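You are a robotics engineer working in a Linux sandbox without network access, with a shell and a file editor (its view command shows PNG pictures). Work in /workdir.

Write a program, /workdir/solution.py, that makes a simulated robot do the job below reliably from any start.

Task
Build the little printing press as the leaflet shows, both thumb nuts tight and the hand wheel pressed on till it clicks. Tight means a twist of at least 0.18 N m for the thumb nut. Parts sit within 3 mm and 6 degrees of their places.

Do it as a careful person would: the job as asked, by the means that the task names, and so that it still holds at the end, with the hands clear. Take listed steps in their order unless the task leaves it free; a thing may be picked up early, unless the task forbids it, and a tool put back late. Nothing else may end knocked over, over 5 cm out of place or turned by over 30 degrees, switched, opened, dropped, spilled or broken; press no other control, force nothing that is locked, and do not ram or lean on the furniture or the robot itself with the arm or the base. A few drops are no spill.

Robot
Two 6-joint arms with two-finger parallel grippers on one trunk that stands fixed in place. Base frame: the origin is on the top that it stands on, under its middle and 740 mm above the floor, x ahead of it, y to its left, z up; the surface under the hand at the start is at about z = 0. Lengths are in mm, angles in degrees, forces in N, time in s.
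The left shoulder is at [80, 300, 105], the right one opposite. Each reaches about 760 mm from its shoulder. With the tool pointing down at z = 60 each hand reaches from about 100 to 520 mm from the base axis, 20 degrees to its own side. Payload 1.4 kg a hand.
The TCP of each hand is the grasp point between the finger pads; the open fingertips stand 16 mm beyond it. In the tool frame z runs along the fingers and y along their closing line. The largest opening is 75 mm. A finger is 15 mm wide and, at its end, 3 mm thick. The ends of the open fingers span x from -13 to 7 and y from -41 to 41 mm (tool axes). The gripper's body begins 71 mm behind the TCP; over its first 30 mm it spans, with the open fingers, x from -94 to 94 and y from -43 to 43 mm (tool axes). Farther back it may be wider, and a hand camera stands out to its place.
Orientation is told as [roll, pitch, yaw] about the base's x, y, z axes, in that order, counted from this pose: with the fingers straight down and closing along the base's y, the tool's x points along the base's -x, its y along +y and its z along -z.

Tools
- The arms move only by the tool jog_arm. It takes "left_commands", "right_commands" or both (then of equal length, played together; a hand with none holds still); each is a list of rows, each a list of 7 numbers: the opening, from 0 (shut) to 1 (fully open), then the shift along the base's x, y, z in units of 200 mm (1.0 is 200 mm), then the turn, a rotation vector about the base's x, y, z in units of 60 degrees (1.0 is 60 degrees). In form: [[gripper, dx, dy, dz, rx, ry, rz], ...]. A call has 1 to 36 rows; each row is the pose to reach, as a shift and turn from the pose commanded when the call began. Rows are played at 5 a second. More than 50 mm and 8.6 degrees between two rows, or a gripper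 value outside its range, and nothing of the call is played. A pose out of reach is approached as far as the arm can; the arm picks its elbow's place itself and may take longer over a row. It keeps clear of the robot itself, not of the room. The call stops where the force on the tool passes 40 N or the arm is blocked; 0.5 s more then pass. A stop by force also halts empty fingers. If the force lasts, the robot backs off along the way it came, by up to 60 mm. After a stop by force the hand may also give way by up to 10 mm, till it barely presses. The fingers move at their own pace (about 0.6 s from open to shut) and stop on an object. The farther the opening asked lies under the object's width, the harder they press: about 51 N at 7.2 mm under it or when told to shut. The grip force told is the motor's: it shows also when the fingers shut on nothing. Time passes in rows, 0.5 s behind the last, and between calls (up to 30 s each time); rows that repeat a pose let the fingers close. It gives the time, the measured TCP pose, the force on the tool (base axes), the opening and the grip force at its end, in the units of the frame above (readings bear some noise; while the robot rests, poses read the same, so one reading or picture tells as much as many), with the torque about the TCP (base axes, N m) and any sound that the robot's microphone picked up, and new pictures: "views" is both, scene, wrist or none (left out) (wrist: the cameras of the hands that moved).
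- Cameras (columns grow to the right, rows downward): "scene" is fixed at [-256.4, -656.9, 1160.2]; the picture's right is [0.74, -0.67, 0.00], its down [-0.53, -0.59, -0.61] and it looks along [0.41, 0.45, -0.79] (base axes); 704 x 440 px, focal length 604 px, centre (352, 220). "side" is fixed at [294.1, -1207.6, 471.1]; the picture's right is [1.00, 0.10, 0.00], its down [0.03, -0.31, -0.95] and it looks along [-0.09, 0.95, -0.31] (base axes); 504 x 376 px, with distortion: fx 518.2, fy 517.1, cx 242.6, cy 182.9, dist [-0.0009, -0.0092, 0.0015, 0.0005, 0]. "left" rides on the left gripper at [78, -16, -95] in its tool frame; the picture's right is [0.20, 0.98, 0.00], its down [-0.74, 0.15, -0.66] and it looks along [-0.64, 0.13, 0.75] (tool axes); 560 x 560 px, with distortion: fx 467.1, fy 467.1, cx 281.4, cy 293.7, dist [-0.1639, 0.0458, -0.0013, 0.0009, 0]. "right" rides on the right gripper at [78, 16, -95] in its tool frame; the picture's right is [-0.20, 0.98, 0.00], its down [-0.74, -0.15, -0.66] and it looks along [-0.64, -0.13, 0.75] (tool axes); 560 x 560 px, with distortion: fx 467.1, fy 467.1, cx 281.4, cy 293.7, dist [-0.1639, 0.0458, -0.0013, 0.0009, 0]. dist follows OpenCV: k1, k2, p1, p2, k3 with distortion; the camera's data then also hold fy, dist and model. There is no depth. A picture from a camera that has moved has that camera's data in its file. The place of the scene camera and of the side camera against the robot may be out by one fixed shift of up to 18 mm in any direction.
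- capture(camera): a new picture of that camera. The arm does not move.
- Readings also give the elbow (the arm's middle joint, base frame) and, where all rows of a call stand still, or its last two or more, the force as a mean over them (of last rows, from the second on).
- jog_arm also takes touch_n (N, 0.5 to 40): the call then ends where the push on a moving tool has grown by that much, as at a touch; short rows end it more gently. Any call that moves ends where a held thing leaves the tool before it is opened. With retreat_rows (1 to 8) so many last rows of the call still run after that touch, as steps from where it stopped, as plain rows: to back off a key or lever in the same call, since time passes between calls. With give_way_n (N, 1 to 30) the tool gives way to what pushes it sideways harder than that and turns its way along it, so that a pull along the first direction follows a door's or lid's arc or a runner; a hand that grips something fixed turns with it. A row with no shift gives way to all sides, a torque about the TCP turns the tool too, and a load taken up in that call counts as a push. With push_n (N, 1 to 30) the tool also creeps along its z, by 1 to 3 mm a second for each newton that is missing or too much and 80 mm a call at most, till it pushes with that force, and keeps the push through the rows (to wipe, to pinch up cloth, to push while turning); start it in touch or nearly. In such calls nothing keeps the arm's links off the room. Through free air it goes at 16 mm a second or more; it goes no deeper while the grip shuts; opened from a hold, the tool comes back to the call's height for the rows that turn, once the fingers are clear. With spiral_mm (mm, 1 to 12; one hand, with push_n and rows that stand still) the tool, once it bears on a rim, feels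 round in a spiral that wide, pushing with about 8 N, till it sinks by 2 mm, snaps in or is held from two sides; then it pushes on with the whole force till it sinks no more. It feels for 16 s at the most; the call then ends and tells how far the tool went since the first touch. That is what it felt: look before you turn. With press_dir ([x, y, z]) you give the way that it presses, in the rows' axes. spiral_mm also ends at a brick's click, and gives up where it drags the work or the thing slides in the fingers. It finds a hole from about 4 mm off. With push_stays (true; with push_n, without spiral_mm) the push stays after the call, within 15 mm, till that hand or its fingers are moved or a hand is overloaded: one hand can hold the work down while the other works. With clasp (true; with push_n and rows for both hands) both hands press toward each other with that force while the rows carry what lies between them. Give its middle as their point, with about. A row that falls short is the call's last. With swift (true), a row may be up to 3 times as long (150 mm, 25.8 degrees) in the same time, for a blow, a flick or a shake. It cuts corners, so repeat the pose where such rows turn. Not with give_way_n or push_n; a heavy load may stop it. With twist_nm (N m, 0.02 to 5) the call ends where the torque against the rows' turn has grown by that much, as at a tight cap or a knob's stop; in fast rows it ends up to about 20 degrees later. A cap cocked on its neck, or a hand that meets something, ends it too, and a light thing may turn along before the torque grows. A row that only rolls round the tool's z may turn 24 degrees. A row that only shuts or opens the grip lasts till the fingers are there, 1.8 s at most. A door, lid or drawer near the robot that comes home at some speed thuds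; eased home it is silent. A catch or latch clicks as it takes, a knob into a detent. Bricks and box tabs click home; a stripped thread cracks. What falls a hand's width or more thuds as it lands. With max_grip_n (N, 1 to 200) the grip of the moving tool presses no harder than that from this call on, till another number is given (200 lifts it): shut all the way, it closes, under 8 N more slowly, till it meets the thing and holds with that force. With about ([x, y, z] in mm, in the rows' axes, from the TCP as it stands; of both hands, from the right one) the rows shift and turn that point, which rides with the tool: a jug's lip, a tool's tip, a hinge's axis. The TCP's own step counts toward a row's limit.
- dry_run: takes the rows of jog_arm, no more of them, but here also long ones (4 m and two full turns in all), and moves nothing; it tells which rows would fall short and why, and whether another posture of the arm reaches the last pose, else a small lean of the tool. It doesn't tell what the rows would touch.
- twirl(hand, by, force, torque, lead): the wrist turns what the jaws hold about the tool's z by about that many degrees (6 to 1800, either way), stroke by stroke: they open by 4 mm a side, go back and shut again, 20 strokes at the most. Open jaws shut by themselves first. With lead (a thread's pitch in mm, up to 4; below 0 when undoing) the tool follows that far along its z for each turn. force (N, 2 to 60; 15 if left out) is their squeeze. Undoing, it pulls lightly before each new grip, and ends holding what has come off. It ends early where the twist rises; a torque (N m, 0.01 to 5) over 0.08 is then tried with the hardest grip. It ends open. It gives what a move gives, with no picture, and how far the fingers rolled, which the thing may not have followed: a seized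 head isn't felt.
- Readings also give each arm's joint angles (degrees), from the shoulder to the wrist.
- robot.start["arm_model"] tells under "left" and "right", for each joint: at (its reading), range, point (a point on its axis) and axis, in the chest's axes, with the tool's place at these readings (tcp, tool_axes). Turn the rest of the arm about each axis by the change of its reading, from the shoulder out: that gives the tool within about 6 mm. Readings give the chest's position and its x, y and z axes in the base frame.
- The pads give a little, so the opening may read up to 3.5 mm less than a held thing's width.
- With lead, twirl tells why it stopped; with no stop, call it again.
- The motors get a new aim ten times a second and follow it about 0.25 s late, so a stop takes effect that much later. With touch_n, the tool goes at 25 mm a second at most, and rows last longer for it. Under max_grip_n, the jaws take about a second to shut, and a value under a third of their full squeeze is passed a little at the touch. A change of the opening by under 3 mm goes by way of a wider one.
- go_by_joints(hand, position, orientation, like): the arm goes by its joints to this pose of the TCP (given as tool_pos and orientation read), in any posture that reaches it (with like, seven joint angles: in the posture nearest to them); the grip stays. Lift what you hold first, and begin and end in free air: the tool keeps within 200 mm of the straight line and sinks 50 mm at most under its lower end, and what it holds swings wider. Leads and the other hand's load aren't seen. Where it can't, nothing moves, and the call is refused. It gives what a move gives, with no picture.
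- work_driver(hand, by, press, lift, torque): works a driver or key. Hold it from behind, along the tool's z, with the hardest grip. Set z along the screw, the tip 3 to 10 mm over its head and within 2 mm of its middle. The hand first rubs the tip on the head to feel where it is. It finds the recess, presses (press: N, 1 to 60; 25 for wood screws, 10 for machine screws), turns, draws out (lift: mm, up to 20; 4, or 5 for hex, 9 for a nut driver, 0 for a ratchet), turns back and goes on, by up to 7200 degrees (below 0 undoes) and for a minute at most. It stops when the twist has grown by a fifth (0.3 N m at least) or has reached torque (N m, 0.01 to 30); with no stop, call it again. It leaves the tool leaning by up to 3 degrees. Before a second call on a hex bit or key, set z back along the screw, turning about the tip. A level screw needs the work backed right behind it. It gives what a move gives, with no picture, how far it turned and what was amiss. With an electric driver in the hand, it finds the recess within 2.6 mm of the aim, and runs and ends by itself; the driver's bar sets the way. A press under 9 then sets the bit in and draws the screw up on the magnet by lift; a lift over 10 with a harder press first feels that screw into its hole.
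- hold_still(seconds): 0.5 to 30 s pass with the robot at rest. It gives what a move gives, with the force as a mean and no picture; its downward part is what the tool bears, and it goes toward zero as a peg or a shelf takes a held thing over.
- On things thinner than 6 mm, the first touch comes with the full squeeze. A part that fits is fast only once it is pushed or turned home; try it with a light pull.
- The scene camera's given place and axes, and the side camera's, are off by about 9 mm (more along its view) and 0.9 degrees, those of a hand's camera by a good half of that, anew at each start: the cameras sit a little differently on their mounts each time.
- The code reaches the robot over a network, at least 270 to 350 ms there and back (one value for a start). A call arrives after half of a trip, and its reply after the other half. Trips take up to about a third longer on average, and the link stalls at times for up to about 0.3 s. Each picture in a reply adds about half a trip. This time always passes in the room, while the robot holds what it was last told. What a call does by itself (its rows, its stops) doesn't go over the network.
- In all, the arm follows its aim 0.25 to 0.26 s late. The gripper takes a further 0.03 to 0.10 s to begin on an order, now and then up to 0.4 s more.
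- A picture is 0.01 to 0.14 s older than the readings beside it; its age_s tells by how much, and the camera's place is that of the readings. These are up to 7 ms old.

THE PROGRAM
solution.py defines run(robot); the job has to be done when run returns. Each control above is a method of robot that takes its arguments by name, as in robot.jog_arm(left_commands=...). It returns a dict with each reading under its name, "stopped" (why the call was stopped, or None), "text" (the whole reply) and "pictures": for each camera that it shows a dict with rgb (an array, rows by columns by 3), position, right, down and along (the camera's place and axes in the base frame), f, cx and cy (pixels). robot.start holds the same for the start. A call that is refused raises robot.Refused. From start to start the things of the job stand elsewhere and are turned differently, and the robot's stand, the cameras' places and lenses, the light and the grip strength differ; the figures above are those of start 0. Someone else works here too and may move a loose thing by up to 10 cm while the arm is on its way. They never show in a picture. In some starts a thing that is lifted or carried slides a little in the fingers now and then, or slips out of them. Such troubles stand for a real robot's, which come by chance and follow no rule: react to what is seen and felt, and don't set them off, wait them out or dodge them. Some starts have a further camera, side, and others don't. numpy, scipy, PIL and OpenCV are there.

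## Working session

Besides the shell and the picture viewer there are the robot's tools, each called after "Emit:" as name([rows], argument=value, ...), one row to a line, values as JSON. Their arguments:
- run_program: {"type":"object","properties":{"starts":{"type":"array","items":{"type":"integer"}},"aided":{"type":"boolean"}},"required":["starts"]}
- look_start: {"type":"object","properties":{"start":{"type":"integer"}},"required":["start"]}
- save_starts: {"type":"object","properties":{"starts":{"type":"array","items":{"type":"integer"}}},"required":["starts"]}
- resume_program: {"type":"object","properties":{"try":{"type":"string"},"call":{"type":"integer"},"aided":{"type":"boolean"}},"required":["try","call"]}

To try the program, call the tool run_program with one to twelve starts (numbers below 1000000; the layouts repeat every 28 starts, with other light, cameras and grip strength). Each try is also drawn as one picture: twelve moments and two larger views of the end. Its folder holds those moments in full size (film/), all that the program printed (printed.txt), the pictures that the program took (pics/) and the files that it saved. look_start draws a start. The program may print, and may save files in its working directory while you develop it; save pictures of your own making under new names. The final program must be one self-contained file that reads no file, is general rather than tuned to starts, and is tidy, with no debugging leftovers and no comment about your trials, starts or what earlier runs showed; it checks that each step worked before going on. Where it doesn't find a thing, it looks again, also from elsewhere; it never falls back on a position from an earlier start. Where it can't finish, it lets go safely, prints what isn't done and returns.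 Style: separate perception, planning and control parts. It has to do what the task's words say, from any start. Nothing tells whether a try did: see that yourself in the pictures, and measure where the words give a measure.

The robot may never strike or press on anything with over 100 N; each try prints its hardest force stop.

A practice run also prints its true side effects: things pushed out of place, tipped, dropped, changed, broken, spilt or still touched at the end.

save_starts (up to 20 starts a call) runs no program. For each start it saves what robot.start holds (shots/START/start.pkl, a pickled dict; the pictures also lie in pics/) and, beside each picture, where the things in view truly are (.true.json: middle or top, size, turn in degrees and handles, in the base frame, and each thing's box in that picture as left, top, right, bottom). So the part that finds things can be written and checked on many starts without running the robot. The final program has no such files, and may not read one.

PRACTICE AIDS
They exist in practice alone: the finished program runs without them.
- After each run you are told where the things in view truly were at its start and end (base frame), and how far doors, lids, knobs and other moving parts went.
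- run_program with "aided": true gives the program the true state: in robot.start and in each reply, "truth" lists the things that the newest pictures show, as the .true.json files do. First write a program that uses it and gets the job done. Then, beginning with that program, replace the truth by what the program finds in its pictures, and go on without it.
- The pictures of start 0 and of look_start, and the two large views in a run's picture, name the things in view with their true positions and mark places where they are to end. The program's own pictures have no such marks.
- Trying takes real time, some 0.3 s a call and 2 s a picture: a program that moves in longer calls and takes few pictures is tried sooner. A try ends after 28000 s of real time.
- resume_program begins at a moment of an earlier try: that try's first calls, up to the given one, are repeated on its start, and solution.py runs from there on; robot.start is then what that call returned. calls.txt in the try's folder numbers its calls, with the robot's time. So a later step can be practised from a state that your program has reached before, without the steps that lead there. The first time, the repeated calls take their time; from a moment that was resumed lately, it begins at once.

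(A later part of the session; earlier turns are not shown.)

Emit:
run_program(starts=[68,69,70,71,72,73,74,75], aided=true)

```text
start 68: the program ran to its end; ended at 3078 s after 1290 calls; force stops 0; side effects: none; picture: runs/026_start68/film.png
truly, at the start (base frame, mm): press frame middle [228.0, 183.0, 73.0], turned -160.0 degrees; brass lower bearing middle [423.0, 455.0, 18.0], turned 23.0 degrees; white upper bearing middle [207.0, 34.0, 26.0], turned 129.0 degrees; brass lower bearing middle [239.0, 318.0, 18.0], turned -152.0 degrees; white upper bearing middle [267.0, 67.0, 26.0], turned 81.0 degrees; steel roller middle [285.0, 342.0, 22.0], turned 180.0 degrees; black rubber roller middle [284.0, -68.0, 22.0], turned 180.0 degrees; press bed middle [265.0, 496.0, 21.0], turned 103.0 degrees; red felt pad middle [434.0, 396.0, 16.0], turned -90.0 degrees; teal top bridge middle [461.0, -194.0, 18.0], turned -90.0 degrees; thumb nut middle [542.0, -145.0, 14.0], turned -146.0 degrees; thumb nut middle [462.0, 145.0, 14.0], turned -38.0 degrees; red hand wheel middle [337.0, -240.0, 33.0], turned 0.0 degrees; grey work board middle [473.0, 141.0, 7.0], turned -90.0 degrees; leaflet middle [632.0, 140.0, 139.0], turned -90.0 degrees
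truly, at the end (base frame, mm): press frame middle [230.0, 184.0, 73.0], turned -161.0 degrees; brass lower bearing middle [187.0, 169.0, 41.0], turned 19.0 degrees; white upper bearing middle [273.0, 200.0, 103.0], turned -161.0 degrees; brass lower bearing middle [273.0, 199.0, 42.0], turned -161.0 degrees; white upper bearing middle [186.0, 169.0, 103.0], turned -161.0 degrees; steel roller middle [229.0, 184.0, 47.0], turned -71.0 degrees; black rubber roller middle [221.0, 182.0, 89.0], turned -70.0 degrees; press bed middle [230.0, 185.0, 74.0], turned -161.0 degrees; red felt pad middle [231.0, 179.0, 71.0], turned -162.0 degrees; teal top bridge middle [229.0, 185.0, 128.0], turned -161.0 degrees; thumb nut middle [179.0, 189.0, 140.0], turned -84.0 degrees; thumb nut middle [280.0, 179.0, 140.0], turned -102.0 degrees; red hand wheel middle [160.0, 161.0, 89.0], turned -70.0 degrees; yellow t-shirt middle [351.0, -589.0, 33.0]; grey work board middle [474.0, 141.0, 7.0], turned -90.0 degrees

start 69: the program ran to its end; ended at 2081 s after 682 calls; force stops 0; side effects: none; picture: runs/026_start69/film.png
truly, at the start (base frame, mm): press frame middle [189.0, 179.0, 73.0], turned 76.0 degrees; brass lower bearing middle [187.0, 368.0, 18.0], turned -26.0 degrees; white upper bearing middle [482.0, 223.0, 26.0], turned -168.0 degrees; brass lower bearing middle [374.0, 120.0, 18.0], turned -127.0 degrees; white upper bearing middle [197.0, -41.0, 26.0], turned 75.0 degrees; steel roller middle [262.0, 374.0, 22.0], turned -179.0 degrees; black rubber roller middle [268.0, -36.0, 22.0], turned -179.0 degrees; press bed middle [283.0, 566.0, 24.0], turned -50.0 degrees; red felt pad middle [409.0, 431.0, 16.0], turned -89.0 degrees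; teal top bridge middle [448.0, -158.0, 18.0], turned -89.0 degrees; thumb nut middle [320.0, -97.0, 14.0], turned 12.0 degrees; thumb nut middle [326.0, 216.0, 14.0], turned -144.0 degrees; red hand wheel middle [324.0, -207.0, 33.0], turned 1.0 degrees; grey work board middle [453.0, 177.0, 7.0], turned -89.0 degrees; leaflet middle [611.0, 179.0, 139.0], turned -89.0 degrees; yellow t-shirt middle [351.0, -589.0, 33.0]
truly, at the end (base frame, mm): press frame middle [189.0, 179.0, 73.0], turned 76.0 degrees; brass lower bearing middle [177.0, 134.0, 42.0], turned 76.0 degrees; white upper bearing middle [482.0, 223.0, 26.0], turned -168.0 degrees; brass lower bearing middle [199.0, 223.0, 42.0], turned -104.0 degrees; white upper bearing middle [197.0, -41.0, 26.0], turned 75.0 degrees; steel roller middle [262.0, 374.0, 22.0], turned -179.0 degrees; black rubber roller middle [268.0, -36.0, 22.0], turned -179.0 degrees; press bed middle [283.0, 566.0, 24.0], turned -50.0 degrees; red felt pad middle [409.0, 431.0, 16.0], turned -89.0 degrees; teal top bridge middle [448.0, -158.0, 18.0], turned -89.0 degrees; thumb nut middle [320.0, -97.0, 14.0], turned 12.0 degrees; thumb nut middle [326.0, 216.0, 14.0], turned -144.0 degrees; red hand wheel middle [324.0, -207.0, 33.0], turned 1.0 degrees; yellow t-shirt middle [351.0, -589.0, 33.0]; grey work board middle [453.0, 177.0, 7.0], turned -89.0 degrees; leaflet middle [611.0, 179.0, 139.0], turned -89.0 degrees

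start 70: the program ran to its end; ended at 1888 s after 699 calls; force stops 0; side effects: none; picture: runs/026_start70/film.png
truly, at the start (base frame, mm): press frame middle [400.0, 186.0, 73.0], turned -62.0 degrees; brass lower bearing middle [375.0, 582.0, 18.0], turned -79.0 degrees; white upper bearing middle [195.0, 58.0, 26.0], turned -146.0 degrees; brass lower bearing middle [518.0, 394.0, 18.0], turned 176.0 degrees; white upper bearing middle [303.0, -12.0, 26.0], turned 70.0 degrees; steel roller middle [267.0, 342.0, 22.0], turned 178.0 degrees; black rubber roller middle [253.0, -67.0, 22.0], turned 178.0 degrees; press bed middle [381.0, 509.0, 25.0], turned -92.0 degrees; red felt pad middle [417.0, 392.0, 16.0], turned -92.0 degrees; teal top bridge middle [427.0, -198.0, 18.0], turned -92.0 degrees; thumb nut middle [375.0, 14.0, 14.0], turned 56.0 degrees; thumb nut middle [200.0, -70.0, 14.0], turned -90.0 degrees; red hand wheel middle [301.0, -241.0, 33.0], turned -2.0 degrees; grey work board middle [448.0, 136.0, 7.0], turned -92.0 degrees; leaflet middle [607.0, 131.0, 139.0], turned -92.0 degrees; yellow t-shirt middle [351.0, -589.0, 33.0]
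truly, at the end (base frame, mm): press frame middle [400.0, 187.0, 73.0], turned -62.0 degrees; brass lower bearing middle [422.0, 146.0, 42.0], turned -62.0 degrees; white upper bearing middle [422.0, 145.0, 103.0], turned -62.0 degrees; white upper bearing middle [379.0, 227.0, 103.0], turned 118.0 degrees; steel roller middle [401.0, 187.0, 47.0], turned 28.0 degrees; black rubber roller middle [404.0, 178.0, 89.0], turned -153.0 degrees; press bed middle [401.0, 186.0, 74.0], turned 118.0 degrees; red felt pad middle [401.0, 189.0, 71.0], turned -63.0 degrees; teal top bridge middle [401.0, 186.0, 128.0], turned -62.0 degrees; thumb nut middle [397.0, 237.0, 140.0], turned 29.0 degrees; thumb nut middle [403.0, 136.0, 140.0], turned -48.0 degrees; red hand wheel middle [434.0, 121.0, 89.0], turned 28.0 degrees; yellow t-shirt middle [351.0, -589.0, 33.0]; grey work board middle [448.0, 136.0, 7.0], turned -92.0 degrees; leaflet middle [607.0, 131.0, 139.0], turned -92.0 degrees

start 71: the program ran to its end; ended at 1065 s after 423 calls; force stops 0; side effects: none; picture: runs/026_start71/film.png
truly, at the start (base frame, mm): press frame middle [404.0, 189.0, 73.0], turned 77.0 degrees; brass lower bearing middle [205.0, 389.0, 18.0], turned -97.0 degrees; white upper bearing middle [447.0, 34.0, 26.0], turned 146.0 degrees; brass lower bearing middle [222.0, 288.0, 18.0], turned -71.0 degrees; white upper bearing middle [273.0, 305.0, 26.0], turned -22.0 degrees; steel roller middle [272.0, 398.0, 22.0], turned 180.0 degrees; black rubber roller middle [272.0, -12.0, 22.0], turned 180.0 degrees; press bed middle [458.0, 610.0, 23.0], turned 13.0 degrees; red felt pad middle [420.0, 453.0, 16.0], turned -90.0 degrees; teal top bridge middle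 [450.0, -137.0, 18.0], turned -90.0 degrees; thumb nut middle [360.0, -99.0, 14.0], turned 12.0 degrees; thumb nut middle [516.0, -171.0, 14.0], turned -103.0 degrees; red hand wheel middle [326.0, -184.0, 33.0], turned 0.0 degrees; yellow t-shirt middle [351.0, -539.0, 33.0]; grey work board middle [460.0, 198.0, 7.0], turned -90.0 degrees
truly, at the end (base frame, mm): press frame middle [404.0, 189.0, 73.0], turned 77.0 degrees; brass lower bearing middle [394.0, 144.0, 42.0], turned -103.0 degrees; white upper bearing middle [214.0, -138.0, 26.0], turned 90.0 degrees; brass lower bearing middle [415.0, 234.0, 42.0], turned -103.0 degrees; white upper bearing middle [280.0, 307.0, 26.0], turned -90.0 degrees; steel roller middle [404.0, 190.0, 47.0], turned -13.0 degrees; black rubber roller middle [272.0, -12.0, 22.0], turned 180.0 degrees; press bed middle [405.0, 189.0, 74.0], turned -103.0 degrees; red felt pad middle [406.0, 188.0, 71.0], turned -103.0 degrees; teal top bridge middle [450.0, -137.0, 18.0], turned -90.0 degrees; thumb nut middle [360.0, -99.0, 14.0], turned 12.0 degrees; thumb nut middle [516.0, -171.0, 14.0], turned -103.0 degrees; red hand wheel middle [326.0, -184.0, 33.0], turned 0.0 degrees; yellow t-shirt middle [351.0, -539.0, 33.0]; grey work board middle [460.0, 198.0, 7.0], turned -90.0 degrees; leaflet middle [619.0, 198.0, 139.0], turned -90.0 degrees

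start 72: the program ran to its end; ended at 2681 s after 984 calls; force stops 0; side effects: none; picture: runs/026_start72/film.png
truly, at the start (base frame, mm): press frame middle [174.0, 188.0, 73.0], turned 177.0 degrees; brass lower bearing middle [196.0, 368.0, 18.0], turned 161.0 degrees; white upper bearing middle [414.0, 251.0, 26.0], turned -170.0 degrees; brass lower bearing middle [200.0, 460.0, 18.0], turned 48.0 degrees; white upper bearing middle [195.0, 26.0, 26.0], turned -25.0 degrees; steel roller middle [256.0, 392.0, 22.0], turned 178.0 degrees; black rubber roller middle [238.0, -18.0, 22.0], turned 178.0 degrees; press bed middle [404.0, 614.0, 22.0], turned 30.0 degrees; red felt pad middle [406.0, 441.0, 16.0], turned -92.0 degrees; teal top bridge middle [411.0, -150.0, 18.0], turned -92.0 degrees; thumb nut middle [363.0, 178.0, 14.0], turned 75.0 degrees; thumb nut middle [276.0, 236.0, 14.0], turned -40.0 degrees; red hand wheel middle [285.0, -191.0, 33.0], turned -2.0 degrees; grey work board middle [435.0, 184.0, 7.0], turned -92.0 degrees; leaflet middle [594.0, 177.0, 139.0], turned -92.0 degrees
truly, at the end (base frame, mm): press frame middle [175.0, 188.0, 73.0], turned 177.0 degrees; white upper bearing middle [128.0, 191.0, 103.0], turned 177.0 degrees; brass lower bearing middle [129.0, 190.0, 41.0], turned -3.0 degrees; white upper bearing middle [220.0, 186.0, 103.0], turned -3.0 degrees; steel roller middle [174.0, 188.0, 47.0], turned 87.0 degrees; black rubber roller middle [165.0, 189.0, 89.0], turned 87.0 degrees; press bed middle [175.0, 189.0, 74.0], turned -3.0 degrees; red felt pad middle [174.0, 187.0, 71.0], turned -3.0 degrees; teal top bridge middle [411.0, -150.0, 18.0], turned -92.0 degrees; thumb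 nut middle [363.0, 178.0, 14.0], turned 75.0 degrees; thumb nut middle [277.0, 236.0, 14.0], turned -40.0 degrees; red hand wheel middle [285.0, -191.0, 33.0], turned -2.0 degrees; yellow t-shirt middle [351.0, -589.0, 33.0]; grey work board middle [435.0, 184.0, 7.0], turned -92.0 degrees; leaflet middle [594.0, 177.0, 139.0], turned -92.0 degrees

start 73: the program ran to its end; ended at 1363 s after 668 calls; force stops 0; side effects: none; picture: runs/026_start73/film.png
truly, at the start (base frame, mm): press frame middle [329.0, 161.0, 73.0], turned -94.0 degrees; brass lower bearing middle [455.0, 260.0, 18.0], turned 53.0 degrees; white upper bearing middle [470.0, 197.0, 26.0], turned -10.0 degrees; brass lower bearing middle [424.0, 105.0, 18.0], turned -28.0 degrees; white upper bearing middle [461.0, 154.0, 26.0], turned 110.0 degrees; steel roller middle [265.0, 365.0, 22.0], turned 176.0 degrees; black rubber roller middle [237.0, -44.0, 22.0], turned 176.0 degrees; press bed middle [456.0, 595.0, 21.0], turned -143.0 degrees; red felt pad middle [417.0, 410.0, 16.0], turned -94.0 degrees; teal top bridge middle [406.0, -180.0, 18.0], turned -94.0 degrees; thumb nut middle [158.0, 234.0, 8.0], turned -119.0 degrees; thumb nut middle [188.0, 133.0, 14.0], turned 77.0 degrees; red hand wheel middle [279.0, -218.0, 33.0], turned -4.0 degrees; grey work board middle [439.0, 153.0, 7.0], turned -94.0 degrees; yellow t-shirt middle [351.0, -489.0, 33.0]; leaflet middle [598.0, 142.0, 139.0], turned -94.0 degrees
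truly, at the end (base frame, mm): press frame middle [330.0, 160.0, 73.0], turned -94.0 degrees; brass lower bearing middle [332.0, 206.0, 42.0], turned 86.0 degrees; white upper bearing middle [470.0, 197.0, 26.0], turned -10.0 degrees; brass lower bearing middle [327.0, 113.0, 42.0], turned 86.0 degrees; white upper bearing middle [461.0, 153.0, 26.0], turned 110.0 degrees; steel roller middle [343.0, 299.0, 22.0], turned 86.0 degrees; black rubber roller middle [237.0, -44.0, 22.0], turned 176.0 degrees; press bed middle [457.0, 595.0, 21.0], turned -143.0 degrees; red felt pad middle [417.0, 410.0, 16.0], turned -94.0 degrees; teal top bridge middle [407.0, -181.0, 18.0], turned -94.0 degrees; thumb nut middle [158.0, 234.0, 8.0], turned -119.0 degrees; thumb nut middle [188.0, 133.0, 14.0], turned 77.0 degrees; red hand wheel middle [279.0, -219.0, 33.0], turned -4.0 degrees; yellow t-shirt middle [351.0, -489.0, 33.0]; grey work board middle [439.0, 153.0, 7.0], turned -94.0 degrees; leaflet middle [598.0, 142.0, 139.0], turned -94.0 degrees

start 74: the program ran to its end; ended at 1315 s after 667 calls; force stops 0; side effects: none; picture: runs/026_start74/film.png
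truly, at the start (base frame, mm): press frame middle [351.0, 56.0, 73.0], turned -92.0 degrees; brass lower bearing middle [219.0, 51.0, 18.0], turned 82.0 degrees; white upper bearing middle [459.0, 22.0, 26.0], turned -156.0 degrees; brass lower bearing middle [469.0, 70.0, 18.0], turned 156.0 degrees; white upper bearing middle [210.0, -192.0, 26.0], turned -49.0 degrees; steel roller middle [281.0, 259.0, 22.0], turned 178.0 degrees; black rubber roller middle [264.0, -150.0, 22.0], turned 178.0 degrees; press bed middle [313.0, 420.0, 24.0], turned 129.0 degrees; red felt pad middle [431.0, 308.0, 16.0], turned -92.0 degrees; teal top bridge middle [437.0, -282.0, 18.0], turned -92.0 degrees; thumb nut middle [238.0, 158.0, 14.0], turned 33.0 degrees; thumb nut middle [447.0, -64.0, 14.0], turned -48.0 degrees; red hand wheel middle [311.0, -324.0, 33.0], turned -2.0 degrees; grey work board middle [461.0, 52.0, 7.0], turned -92.0 degrees; leaflet middle [619.0, 46.0, 139.0], turned -92.0 degrees; yellow t-shirt middle [351.0, -689.0, 33.0]
truly, at the end (base frame, mm): press frame middle [351.0, 55.0, 73.0], turned -92.0 degrees; brass lower bearing middle [350.0, 9.0, 42.0], turned 88.0 degrees; white upper bearing middle [459.0, 22.0, 26.0], turned -156.0 degrees; brass lower bearing middle [353.0, 102.0, 42.0], turned -92.0 degrees; white upper bearing middle [210.0, -193.0, 26.0], turned -49.0 degrees; steel roller middle [362.0, 212.0, 22.0], turned -122.0 degrees; black rubber roller middle [265.0, -151.0, 22.0], turned 178.0 degrees; press bed middle [313.0, 420.0, 24.0], turned 129.0 degrees; red felt pad middle [431.0, 308.0, 16.0], turned -92.0 degrees; teal top bridge middle [438.0, -283.0, 18.0], turned -92.0 degrees; thumb nut middle [238.0,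 157.0, 14.0], turned 33.0 degrees; thumb nut middle [447.0, -64.0, 14.0], turned -48.0 degrees; red hand wheel middle [312.0, -324.0, 33.0], turned -2.0 degrees; yellow t-shirt middle [351.0, -689.0, 33.0]

start 75: the program ran to its end; ended at 2419 s after 994 calls; force stops 0; side effects: none; picture: runs/026_start75/film.png
truly, at the start (base frame, mm): press frame middle [380.0, 81.0, 73.0], turned 16.0 degrees; brass lower bearing middle [210.0, 155.0, 18.0], turned 164.0 degrees; white upper bearing middle [43.0, 111.0, 20.0], turned -121.0 degrees; brass lower bearing middle [160.0, 433.0, 18.0], turned 80.0 degrees; white upper bearing middle [206.0, -122.0, 26.0], turned 133.0 degrees; steel roller middle [235.0, 398.0, 22.0], turned 180.0 degrees; black rubber roller middle [235.0, -12.0, 22.0], turned 180.0 degrees; press bed middle [316.0, 611.0, 22.0], turned 167.0 degrees; red felt pad middle [383.0, 453.0, 16.0], turned -90.0 degrees; teal top bridge middle [413.0, -137.0, 18.0], turned -90.0 degrees; thumb nut middle [156.0, 95.0, 14.0], turned 6.0 degrees; thumb nut middle [185.0, -9.0, 14.0], turned 97.0 degrees; red hand wheel middle [289.0, -183.0, 33.0], turned 0.0 degrees; grey work board middle [423.0, 198.0, 7.0], turned -90.0 degrees; leaflet middle [582.0, 198.0, 139.0], turned -90.0 degrees; yellow t-shirt middle [301.0, -539.0, 33.0]
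truly, at the end (base frame, mm): press frame middle [380.0, 81.0, 73.0], turned 15.0 degrees; brass lower bearing middle [335.0, 69.0, 42.0], turned -164.0 degrees; white upper bearing middle [424.0, 93.0, 103.0], turned -164.0 degrees; brass lower bearing middle [424.0, 93.0, 42.0], turned 15.0 degrees; white upper bearing middle [336.0, 69.0, 103.0], turned -165.0 degrees; steel roller middle [380.0, 81.0, 47.0], turned 105.0 degrees; black rubber roller middle [390.0, 84.0, 89.0], turned -76.0 degrees; press bed middle [381.0, 80.0, 74.0], turned -165.0 degrees; red felt pad middle [381.0, 80.0, 71.0], turned -164.0 degrees; teal top bridge middle [379.0, 81.0, 128.0], turned -164.0 degrees; thumb nut middle [430.0, 73.0, 140.0], turned -34.0 degrees; thumb nut middle [330.0, 89.0, 140.0], turned 93.0 degrees; red hand wheel middle [453.0, 100.0, 89.0], turned -76.0 degrees; yellow t-shirt middle [301.0, -539.0, 33.0]; grey work board middle [423.0, 198.0, 7.0], turned -90.0 degrees; leaflet middle [582.0, 198.0, 139.0], turned -90.0 degrees
```

```bash
cd /workdir; sort -k2 -n tmp/mem.log | tail -2; for s in 68 69 70 71 72 73 74 75; do echo "=== $s"; grep -E 'STOCK|DONE|CRASH|PRINT|END|Error' runs/026_start$s/dev.txt | cut -c1-420; done
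```

```text
20:34:29 2330 1656 2.16
20:37:59 2330 1657 1.76
=== 68
[82 70/396s] STOCK frame[ 0.5 -0.7 -0.2  0.2] bridg[ 3.2  0.1 -1.   0.3] felt [-0.5  0.3  0.8  1.4] hand [ 2.4 -0.2 -0.8  0. ] thumb[ 1.8  0.1 -0.1  1.4] thumb[ 0.7  0.3 -0.2  1.9] brass[-0.7 -0.4 -0.4  1.3] brass[-0.4  0.4 -0.4  1. ] bed[-1.2 -0.   2.1  5.5] black[ 1.3 -0.7 -0.3  0.2] steel[ 0.3 -0.7 -0.4  0.4] white[ 1.3 -0.7  0.5  0.3] white[ 0.3 -0.7  0.3  0.8]
[121 86/512s] DONE brass0 [0.5 0.6 0.4] rss 418
[157 101/604s] DONE brass1 [-0.1  0.3  0.4] rss 419
[286 116/917s] PRINT Setback with the steel roller: the steel roller does not go in.
[314 122/985s] DONE steel0 [ 0.9 -0.3  0. ] rss 422
[365 132/1127s] DONE bed0 [-0.3 -0.9  0. ] rss 423
[406 142/1231s] DONE felt0 [0. 0. 0.] rss 423
[463 153/1355s] PRINT Setback with the black roller: the black roller is not in its place.
[513 228/1572s] DONE black0 [-1.5  0.1  0. ] rss 423
[550 241/1647s] DONE white0 [ 0.5  0.6 -0.5] rss 423
[614 262/1765s] DONE white1 [ 0.8 -0.  -0.5] rss 423
[659 269/1834s] DONE bridge0 [0. 0. 0.] rss 423
[843 281/2378s] DONE thumb0 [ 0.6 -0.3  0. ] rss 423
[935 292/2677s] DONE thumb1 [-0.6  0.3  0. ] rss 423
[1076 320/2939s] PRINT Setback with the hand wheel: the hand wheel does not go in.
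[1208 340/3187s] PRINT Setback with the hand wheel: the hand wheel does not go in.
[1288 356/3353s] DONE hand0 [-1.3 -1.   0. ] rss 428
[1288 356/3353s] PRINT The press is built.
[1290 356/3356s] END brass[-0.5,0.2,-0.5]/0/0 white[0.1,-1.1,-0.5]/0/0 brass[0.5,-0.2,0.5]/0/0 white[0.5,-0.1,-0.5]/0/0 steel[0.9,-0.3,0.0]/0/90 black[-0.8,-1.0,0.0]/1/90 bed[-0.3,-0.9,0.2]/0/0 felt [0.7,5.1,0.2]/-1/0 bridg[0.6,-1.3,0.1]/0/0 thumb[0.6,-0.3,0.2]/0/0 thumb[0.4,0.0,0.2]/0/0 hand [-0.9,-1.0,0.0]/1/90
=== 69
[75 69/387s] STOCK frame[ 0.2 -0.4 -0.1  0.1] bridg[ 2.  -0.2 -0.5  0.3] felt [0.2 0.5 0.6 1.1] hand [ 2.6  0.3 -1.3  0.5] thumb[ 0.8  0.2 -0.2  1.5] thumb[1.9 0.2 0.1 6.1] brass[-0.2 -0.3 -0.1  0.6] brass[ 0.7 -0.  -0.8  1.3] bed[-0.1 -0.   0.3  4. ] black[ 1.  -0.2 -0.5  0.2] steel[-0.2 -0.1 -0.3  0. ] white[ 1.1 -0.2  0.2  0.2] white[0.7 0.7 0.5 0.6]
[106 89/508s] DONE brass0 [-0.6  0.8  0.4] rss 403
[279 172/1030s] PRINT Setback with the brass bearing: the brass bearing is not to be found.
[414 253/1459s] PRINT Setback with the brass bearing: the brass bearing is not to be found.
[547 332/1789s] PRINT Setback with the brass bearing: the brass bearing is not to be found.
[680 408/2073s] PRINT Setback with the brass bearing: the brass bearing is not to be found.
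[680 408/2073s] PRINT Stopped, as the brass bearing could not be built in. Not done: brass bearing, steel roller, bed, felt pad, black roller, white bearing, white bearing, bridge, thumb nut, thumb nut, hand wheel.
[682 408/2078s] END brass[-0.6,0.8,0.5]/0/0 white:loose brass[-0.9,0.9,0.5]/0/0 white:loose steel:loose black:loose bed:loose felt :loose bridg:loose thumb:loose thumb:loose hand :loose
=== 70
[74 69/379s] STOCK frame[ 0.4  0.1 -0.4  0.3] bridg[-0.4 -0.2  0.6  0.3] felt [0.4 0.5 0.7 0.8] hand [-0.1  1.   0.3  0.5] thumb[ 0.4 -0.1 -0.3  2.6] brass[ 0.6  0.  -0.4  0.9] brass[ 0.1  0.  -0.   1.2] thumb[ 0.2 -0.2  0.3  3. ] bed[ 0.6  0.1 -0.2  0.1] black[-0.2  1.5 -6.1  1.8] steel[ 0.3  0.5 -0.2  0.5] white[0.1 0.2 0.1 0.3] white[0.4 0.1 0.2 0.9]
[114 78/482s] DONE brass0 [ 0.4 -0.6  0.4] rss 411
[149 90/580s] DONE brass1 [ 0.1 -0.7  0.4] rss 411
[188 99/668s] DONE steel0 [0.5 0.9 0. ] rss 412
[236 108/786s] DONE bed0 [ 0.9 -0.5  0. ] rss 413
[276 114/886s] DONE felt0 [-1.3  1.8  0. ] rss 413
[313 125/969s] DONE black0 [-0.2 -0.7  0. ] rss 413
[345 133/1051s] DONE white0 [-0.5 -0.2 -0.5] rss 416
[388 157/1183s] DONE white1 [-0.4  0.6 -0.5] rss 417
[426 164/1267s] DONE bridge0 [1.4 0.4 0. ] rss 417
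[471 172/1379s] PRINT Setback with the thumb nut: the thumb nut is not in its place.
[537 195/1779s] DONE thumb0 [ 0.4 -0.2  0. ] rss 418
[648 207/2171s] DONE thumb1 [ 0.4 -0.3  0. ] rss 421
[697 217/2245s] DONE hand0 [-0.8 -1.   0. ] rss 424
[697 217/2245s] PRINT The press is built.
[699 217/2249s] END brass[0.5,0.2,0.5]/0/0 white[1.4,-0.3,-0.5]/0/0 white[0.8,0.2,-0.5]/0/0 steel[0.5,0.9,0.0]/0/90 black[-0.2,-0.7,0.0]/-1/90 bed[1.4,0.4,0.2]/0/0 felt [-1.3,1.8,0.2]/-1/0 bridg[1.4,0.4,0.1]/0/0 thumb[0.4,-0.2,0.2]/0/0 thumb[0.4,-0.3,0.2]/0/0 hand [-0.4,-1.0,0.0]/0/90
=== 71
[72 66/355s] STOCK frame[ 0.5  0.3 -0.5  0.4] bridg[ 0.6  0.2 -0.1  0.3] felt [0.6 0.2 0.7 1.1] hand [0.2 1.  0.2 0.3] thumb[0.7 0.  0.  1.9] brass[ 0.3  0.4 -0.2  0.9] thumb[ 1.   0.6 -0.6  1.9] brass[ 0.1  0.2 -0.1  0.7] bed[ 0.3  0.9 -0.3  9. ] black[ 0.4  0.1 -0.2  0.4] steel[ 0.2 -0.4  0.   0.3] white[0.6 0.2 0.2 0.2] white[0.4 0.3 0.3 0.3]
[123 81/503s] PRINT Setback with the brass bearing: the brass bearing is not in its place.
[131 85/530s] DONE brass0 [ 0.3 -0.6  0.4] rss 406
[167 111/659s] DONE brass1 [-0.1 -0.4  0.4] rss 406
[211 118/764s] DONE steel0 [ 1.   0.2 -0. ] rss 406
[257 127/879s] DONE bed0 [ 0.2 -1.  -0. ] rss 406
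[296 136/976s] PRINT Setback with the felt pad: the felt pad is not in its place.
[354 157/1145s] PRINT Setback with the felt pad: the hands find no way to move the felt pad.
[389 169/1235s] PRINT Setback with the felt pad: the hands find no way to move the felt pad.
[421 183/1328s] PRINT Setback with the felt pad: the hands find no way to move the felt pad.
[421 183/1328s] PRINT Stopped, as the felt pad could not be built in. Not done: felt pad, black roller, white bearing, white bearing, bridge, thumb nut, thumb nut, hand wheel.
[423 183/1332s] END brass[-0.1,-0.4,0.5]/0/0 white:loose brass[0.3,-0.6,0.5]/0/0 white:loose steel[1.0,0.2,-0.0]/0/90 black:loose bed[0.2,-1.0,0.1]/0/0 felt [-0.5,-2.2,0.1]/0/0 bridg:loose thumb:loose thumb:loose hand :loose
=== 72
[75 171/496s] STOCK frame[ 0.6 -1.9 -0.5  0.4] bridg[ 2.8 -0.1  0.3  0.1] felt [-1.4 -0.7  0.7  1.1] hand [ 3.  -1.   0.2  0.4] thumb[ 0.4 -0.2 -0.2  1.4] brass[-1.6 -2.4  0.2  1.7] thumb[ 0.1 -0.9  0.   1.8] brass[-2.2 -1.5 -0.3  1. ] bed[-3.4 -0.2 -0.1  6.3] black[  2.1  19.   -0.7 179. ] steel[-1.7 -2.2  0.3  0.3] white[-0.1  0.   0.3  0.6] white[ 1.9 -1.5  0.3  0.4]
[108 182/594s] DONE brass0 [-0.  -0.4  0.4] rss 406
[289 267/1120s] PRINT Setback with the brass bearing: the brass bearing is not to be found.
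[414 341/1495s] PRINT Setback with the brass bearing: the brass bearing is not to be found.
[423 355/1534s] DONE brass1 [ 0.1 -0.6  0.4] rss 406
[496 389/1691s] DONE steel0 [ 0.  0. -0.] rss 415
[541 400/1769s] DONE bed0 [-0.9 -1.1 -0. ] rss 416
[601 418/1881s] DONE felt0 [ 1.   0.1 -0. ] rss 416
[643 427/1941s] DONE black0 [ 0.1 -2.5 -0. ] rss 416
[689 435/2007s] PRINT Setback with the white bearing: the white bearing is not in its place.
[747 494/2165s] DONE white0 [ 0.1 -0.6 -0.5] rss 420
[889 510/2368s] DONE white1 [-0.1  0.6 -0.5] rss 423
[909 513/2396s] PRINT Setback with the bridge: the left arm stopped: stopped in row 1 (left hand): the arm was blocked (upper arm on something outside); the commanded pose is now the measured one.
[934 567/2504s] PRINT Setback with the bridge: the left arm stopped: stopped in row 1 (left hand): the arm was blocked (upper arm on something outside); the commanded pose is now the measured one.
[955 620/2604s] PRINT Setback with the bridge: the left arm stopped: stopped in row 1 (left hand): the arm was blocked (upper arm on something outside); the commanded pose is now the measured one.
[982 670/2703s] PRINT Setback with the bridge: the left arm stopped: stopped in row 1 (left hand): the arm was blocked (upper arm on something outside); the commanded pose is now the measured one.
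[982 670/2703s] PRINT Stopped, as the bridge could not be built in. Not done: bridge, thumb nut, thumb nut, hand wheel.
[984 670/2707s] END white[1.1,-0.5,-0.5]/0/0 brass[0.0,0.4,-0.5]/0/0 white[1.0,-0.4,-0.5]/0/0 steel[1.0,0.1,-0.0]/-0/90 black[0.0,-0.5,-0.0]/-0/90 bed[0.1,-1.0,0.1]/0/0 felt [0.9,1.1,0.1]/0/0 bridg:loose thumb:loose thumb:loose hand :loose
=== 73
[70 81/400s] STOCK frame[ 0.6  0.  -0.2  0.1] bridg[ 0.2 -0.4  0.3  0.2] felt [0.4 0.4 1.  2.1] hand [-0.1  0.   0.4  0.4] thumb[0.6 0.8 0.2 1. ] thumb[ 0.3  0.9 -0.1  2.2] brass[ 1.1  0.4 -0.3  0.7] brass[ 0.1  0.4 -0.5  0.6] bed[ 1.7  0.5 -0.4  7.1] black[-0.   0.8 -0.2  0.4] steel[ 0.6  0.2 -0.1  0.4] white[ 0.7  0.2 -0.1  0.6] white[ 0.6 -0.4 -0.1  0.6]
[105 89/497s] DONE brass0 [-0.2  0.8  0.4] rss 404
[145 106/618s] DONE brass1 [1.  1.3 0.4] rss 405
[301 139/970s] PRINT Setback with the steel roller: the steel roller does not go in.
[417 154/1232s] PRINT Setback with the steel roller: the steel roller does not go in.
[530 168/1478s] PRINT Setback with the steel roller: the steel roller does not go in.
[657 181/1692s] PRINT Setback with the steel roller: the steel roller does not go in.
[657 181/1692s] PRINT Stopped, as the steel roller could not be built in. Not done: steel roller, bed, felt pad, black roller, white bearing, white bearing, bridge, thumb nut, thumb nut, hand wheel.
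[668 183/1712s] END brass[-0.0,-1.2,0.5]/0/0 white:loose brass[1.1,0.3,0.5]/0/0 white:loose steel:loose black:loose bed:loose felt :loose bridg:loose thumb:loose thumb:loose hand :loose
=== 74
[71 64/353s] STOCK frame[ 0.6  0.  -0.4  0.1] bridg[ 2.8 -0.1  0.1  0. ] felt [-0.6  0.5  0.8  0.9] hand [ 3.  -0.1 -0.3  0.2] thumb[1.5 0.8 0.  2. ] thumb[ 0.  -0.8 -0.1  1.3] brass[ 1.2  0.  -0.4  0.4] brass[ 1.1 -0.3 -0.4  0.6] bed[-0.8 -0.4 -0.3  4.4] black[-199.9  414.1  -24.   173.9] steel[-0.7 -0.6 -0.5  0.7] white[ 2.1 -1.5 -0.4  1.5] white[0.5 0.4 0.1 0.5]
[112 76/473s] DONE brass0 [-0.   0.4  0.4] rss 407
[145 100/581s] DONE brass1 [ 0.  -0.4  0.4] rss 407
[276 120/863s] PRINT Setback with the steel roller: the steel roller does not go in.
[402 134/1126s] PRINT Setback with the steel roller: the steel roller does not go in.
[535 147/1397s] PRINT Setback with the steel roller: the steel roller does not go in.
[656 160/1621s] PRINT Setback with the steel roller: the steel roller does not go in.
[656 160/1621s] PRINT Stopped, as the steel roller could not be built in. Not done: steel roller, bed, felt pad, black roller, white bearing, white bearing, bridge, thumb nut, thumb nut, hand wheel.
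[667 161/1639s] END brass[0.0,0.6,0.5]/0/0 white:loose brass[-1.0,0.4,0.5]/0/0 white:loose steel:loose black:loose bed:loose felt :loose bridg:loose thumb:loose thumb:loose hand :loose
=== 75
[71 62/348s] STOCK frame[ 0.8  0.2 -0.6  0.1] bridg[ 1.1  0.1 -1.2  0.8] felt [0.6 0.3 0.6 1.2] hand [-0.1 -0.2 -0.1  0.3] thumb[ 0.3  0.2 -0.1  1.2] thumb[ 0.5  0.5 -0.1  2.3] brass[ 0.4  0.3 -0.5  0.4] brass[-0.   0.3 -0.7  1.4] bed[0.5 0.2 0.4 6.2] black[ 0.2  0.2 -0.2  0.1] steel[ 0.2  0.3 -0.7  0.2] white[0.4 0.2 0.1 0.8] white[ 0.2 -0.5  0.3  1.1]
[109 70/450s] DONE brass0 [ 0.1 -0.4  0.4] rss 405
[140 90/554s] DONE brass1 [-0.1  0.4  0.4] rss 406
[290 108/886s] PRINT Setback with the steel roller: the steel roller does not go in.
[370 118/1057s] DONE steel0 [0. 0. 0.] rss 411
[420 129/1175s] DONE bed0 [ 0.7 -1.2  0. ] rss 412
[459 138/1265s] DONE felt0 [-0.3 -1.   0. ] rss 412
[509 145/1370s] DONE black0 [-0.2  1.4  0. ] rss 412
[547 153/1459s] DONE white0 [-0.8 -0.1 -0.5] rss 416
[590 160/1565s] DONE white1 [-0.4 -0.6 -0.5] rss 417
[629 165/1630s] DONE bridge0 [-1.2 -0.7  0. ] rss 417
[753 177/2031s] DONE thumb0 [0.1 0.5 0. ] rss 418
[905 189/2511s] DONE thumb1 [0.2 0.3 0. ] rss 421
[992 204/2673s] DONE hand0 [ 1.2 -0.5  0. ] rss 426
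[992 204/2673s] PRINT The press is built.
[994 204/2677s] END brass[-0.6,0.1,0.5]/1/0 white[-0.4,0.2,-0.5]/1/0 brass[-0.4,0.2,0.5]/0/0 white[0.4,-0.2,-0.5]/0/0 steel[-0.0,0.0,0.0]/0/90 black[0.4,0.3,0.0]/-1/90 bed[0.7,-1.2,0.2]/0/0 felt [0.7,-1.2,0.2]/1/0 bridg[-1.0,0.3,0.1]/1/0 thumb[0.2,0.3,0.2]/0/0 thumb[-0.2,-0.3,0.2]/0/0 hand [0.8,-0.5,0.0]/-1/90
```

```bash
cd /workdir; wc -l src/*.py; ls runs | tail -20
```

```text
Ctx6: Builder/Hands rewritten; tmp/full.py = instrumented full run (solution.py: full(robot[,(run,ck)])), tmp/mock1.py N smoke test.
   113 src/p00_geometry.py
    83 src/p10_kinematics.py
   112 src/p15_shapes.py
   218 src/p16_parts.py
   204 src/p20_camera.py
   156 src/p30_calibration.py
   115 src/p40_fitting.py
    82 src/p50_scene.py
   274 src/p55_finding.py
   197 src/p60_clearance.py
    61 src/p62_survey.py
   325 src/p65_grasps.py
    29 src/p67_strokes.py
   179 src/p70_arm.py
   183 src/p80_eyes.py
   364 src/p85_hands.py
   116 src/p90_builder.py
  2811 total
025_start56
025_start57
025_start58
025_start59
025_start60
025_start61
025_start62
025_start63
025_start64
025_start65
025_start66
025_start67
026_start68
026_start69
026_start70
026_start71
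026_start72
026_start73
026_start74
026_start75
```

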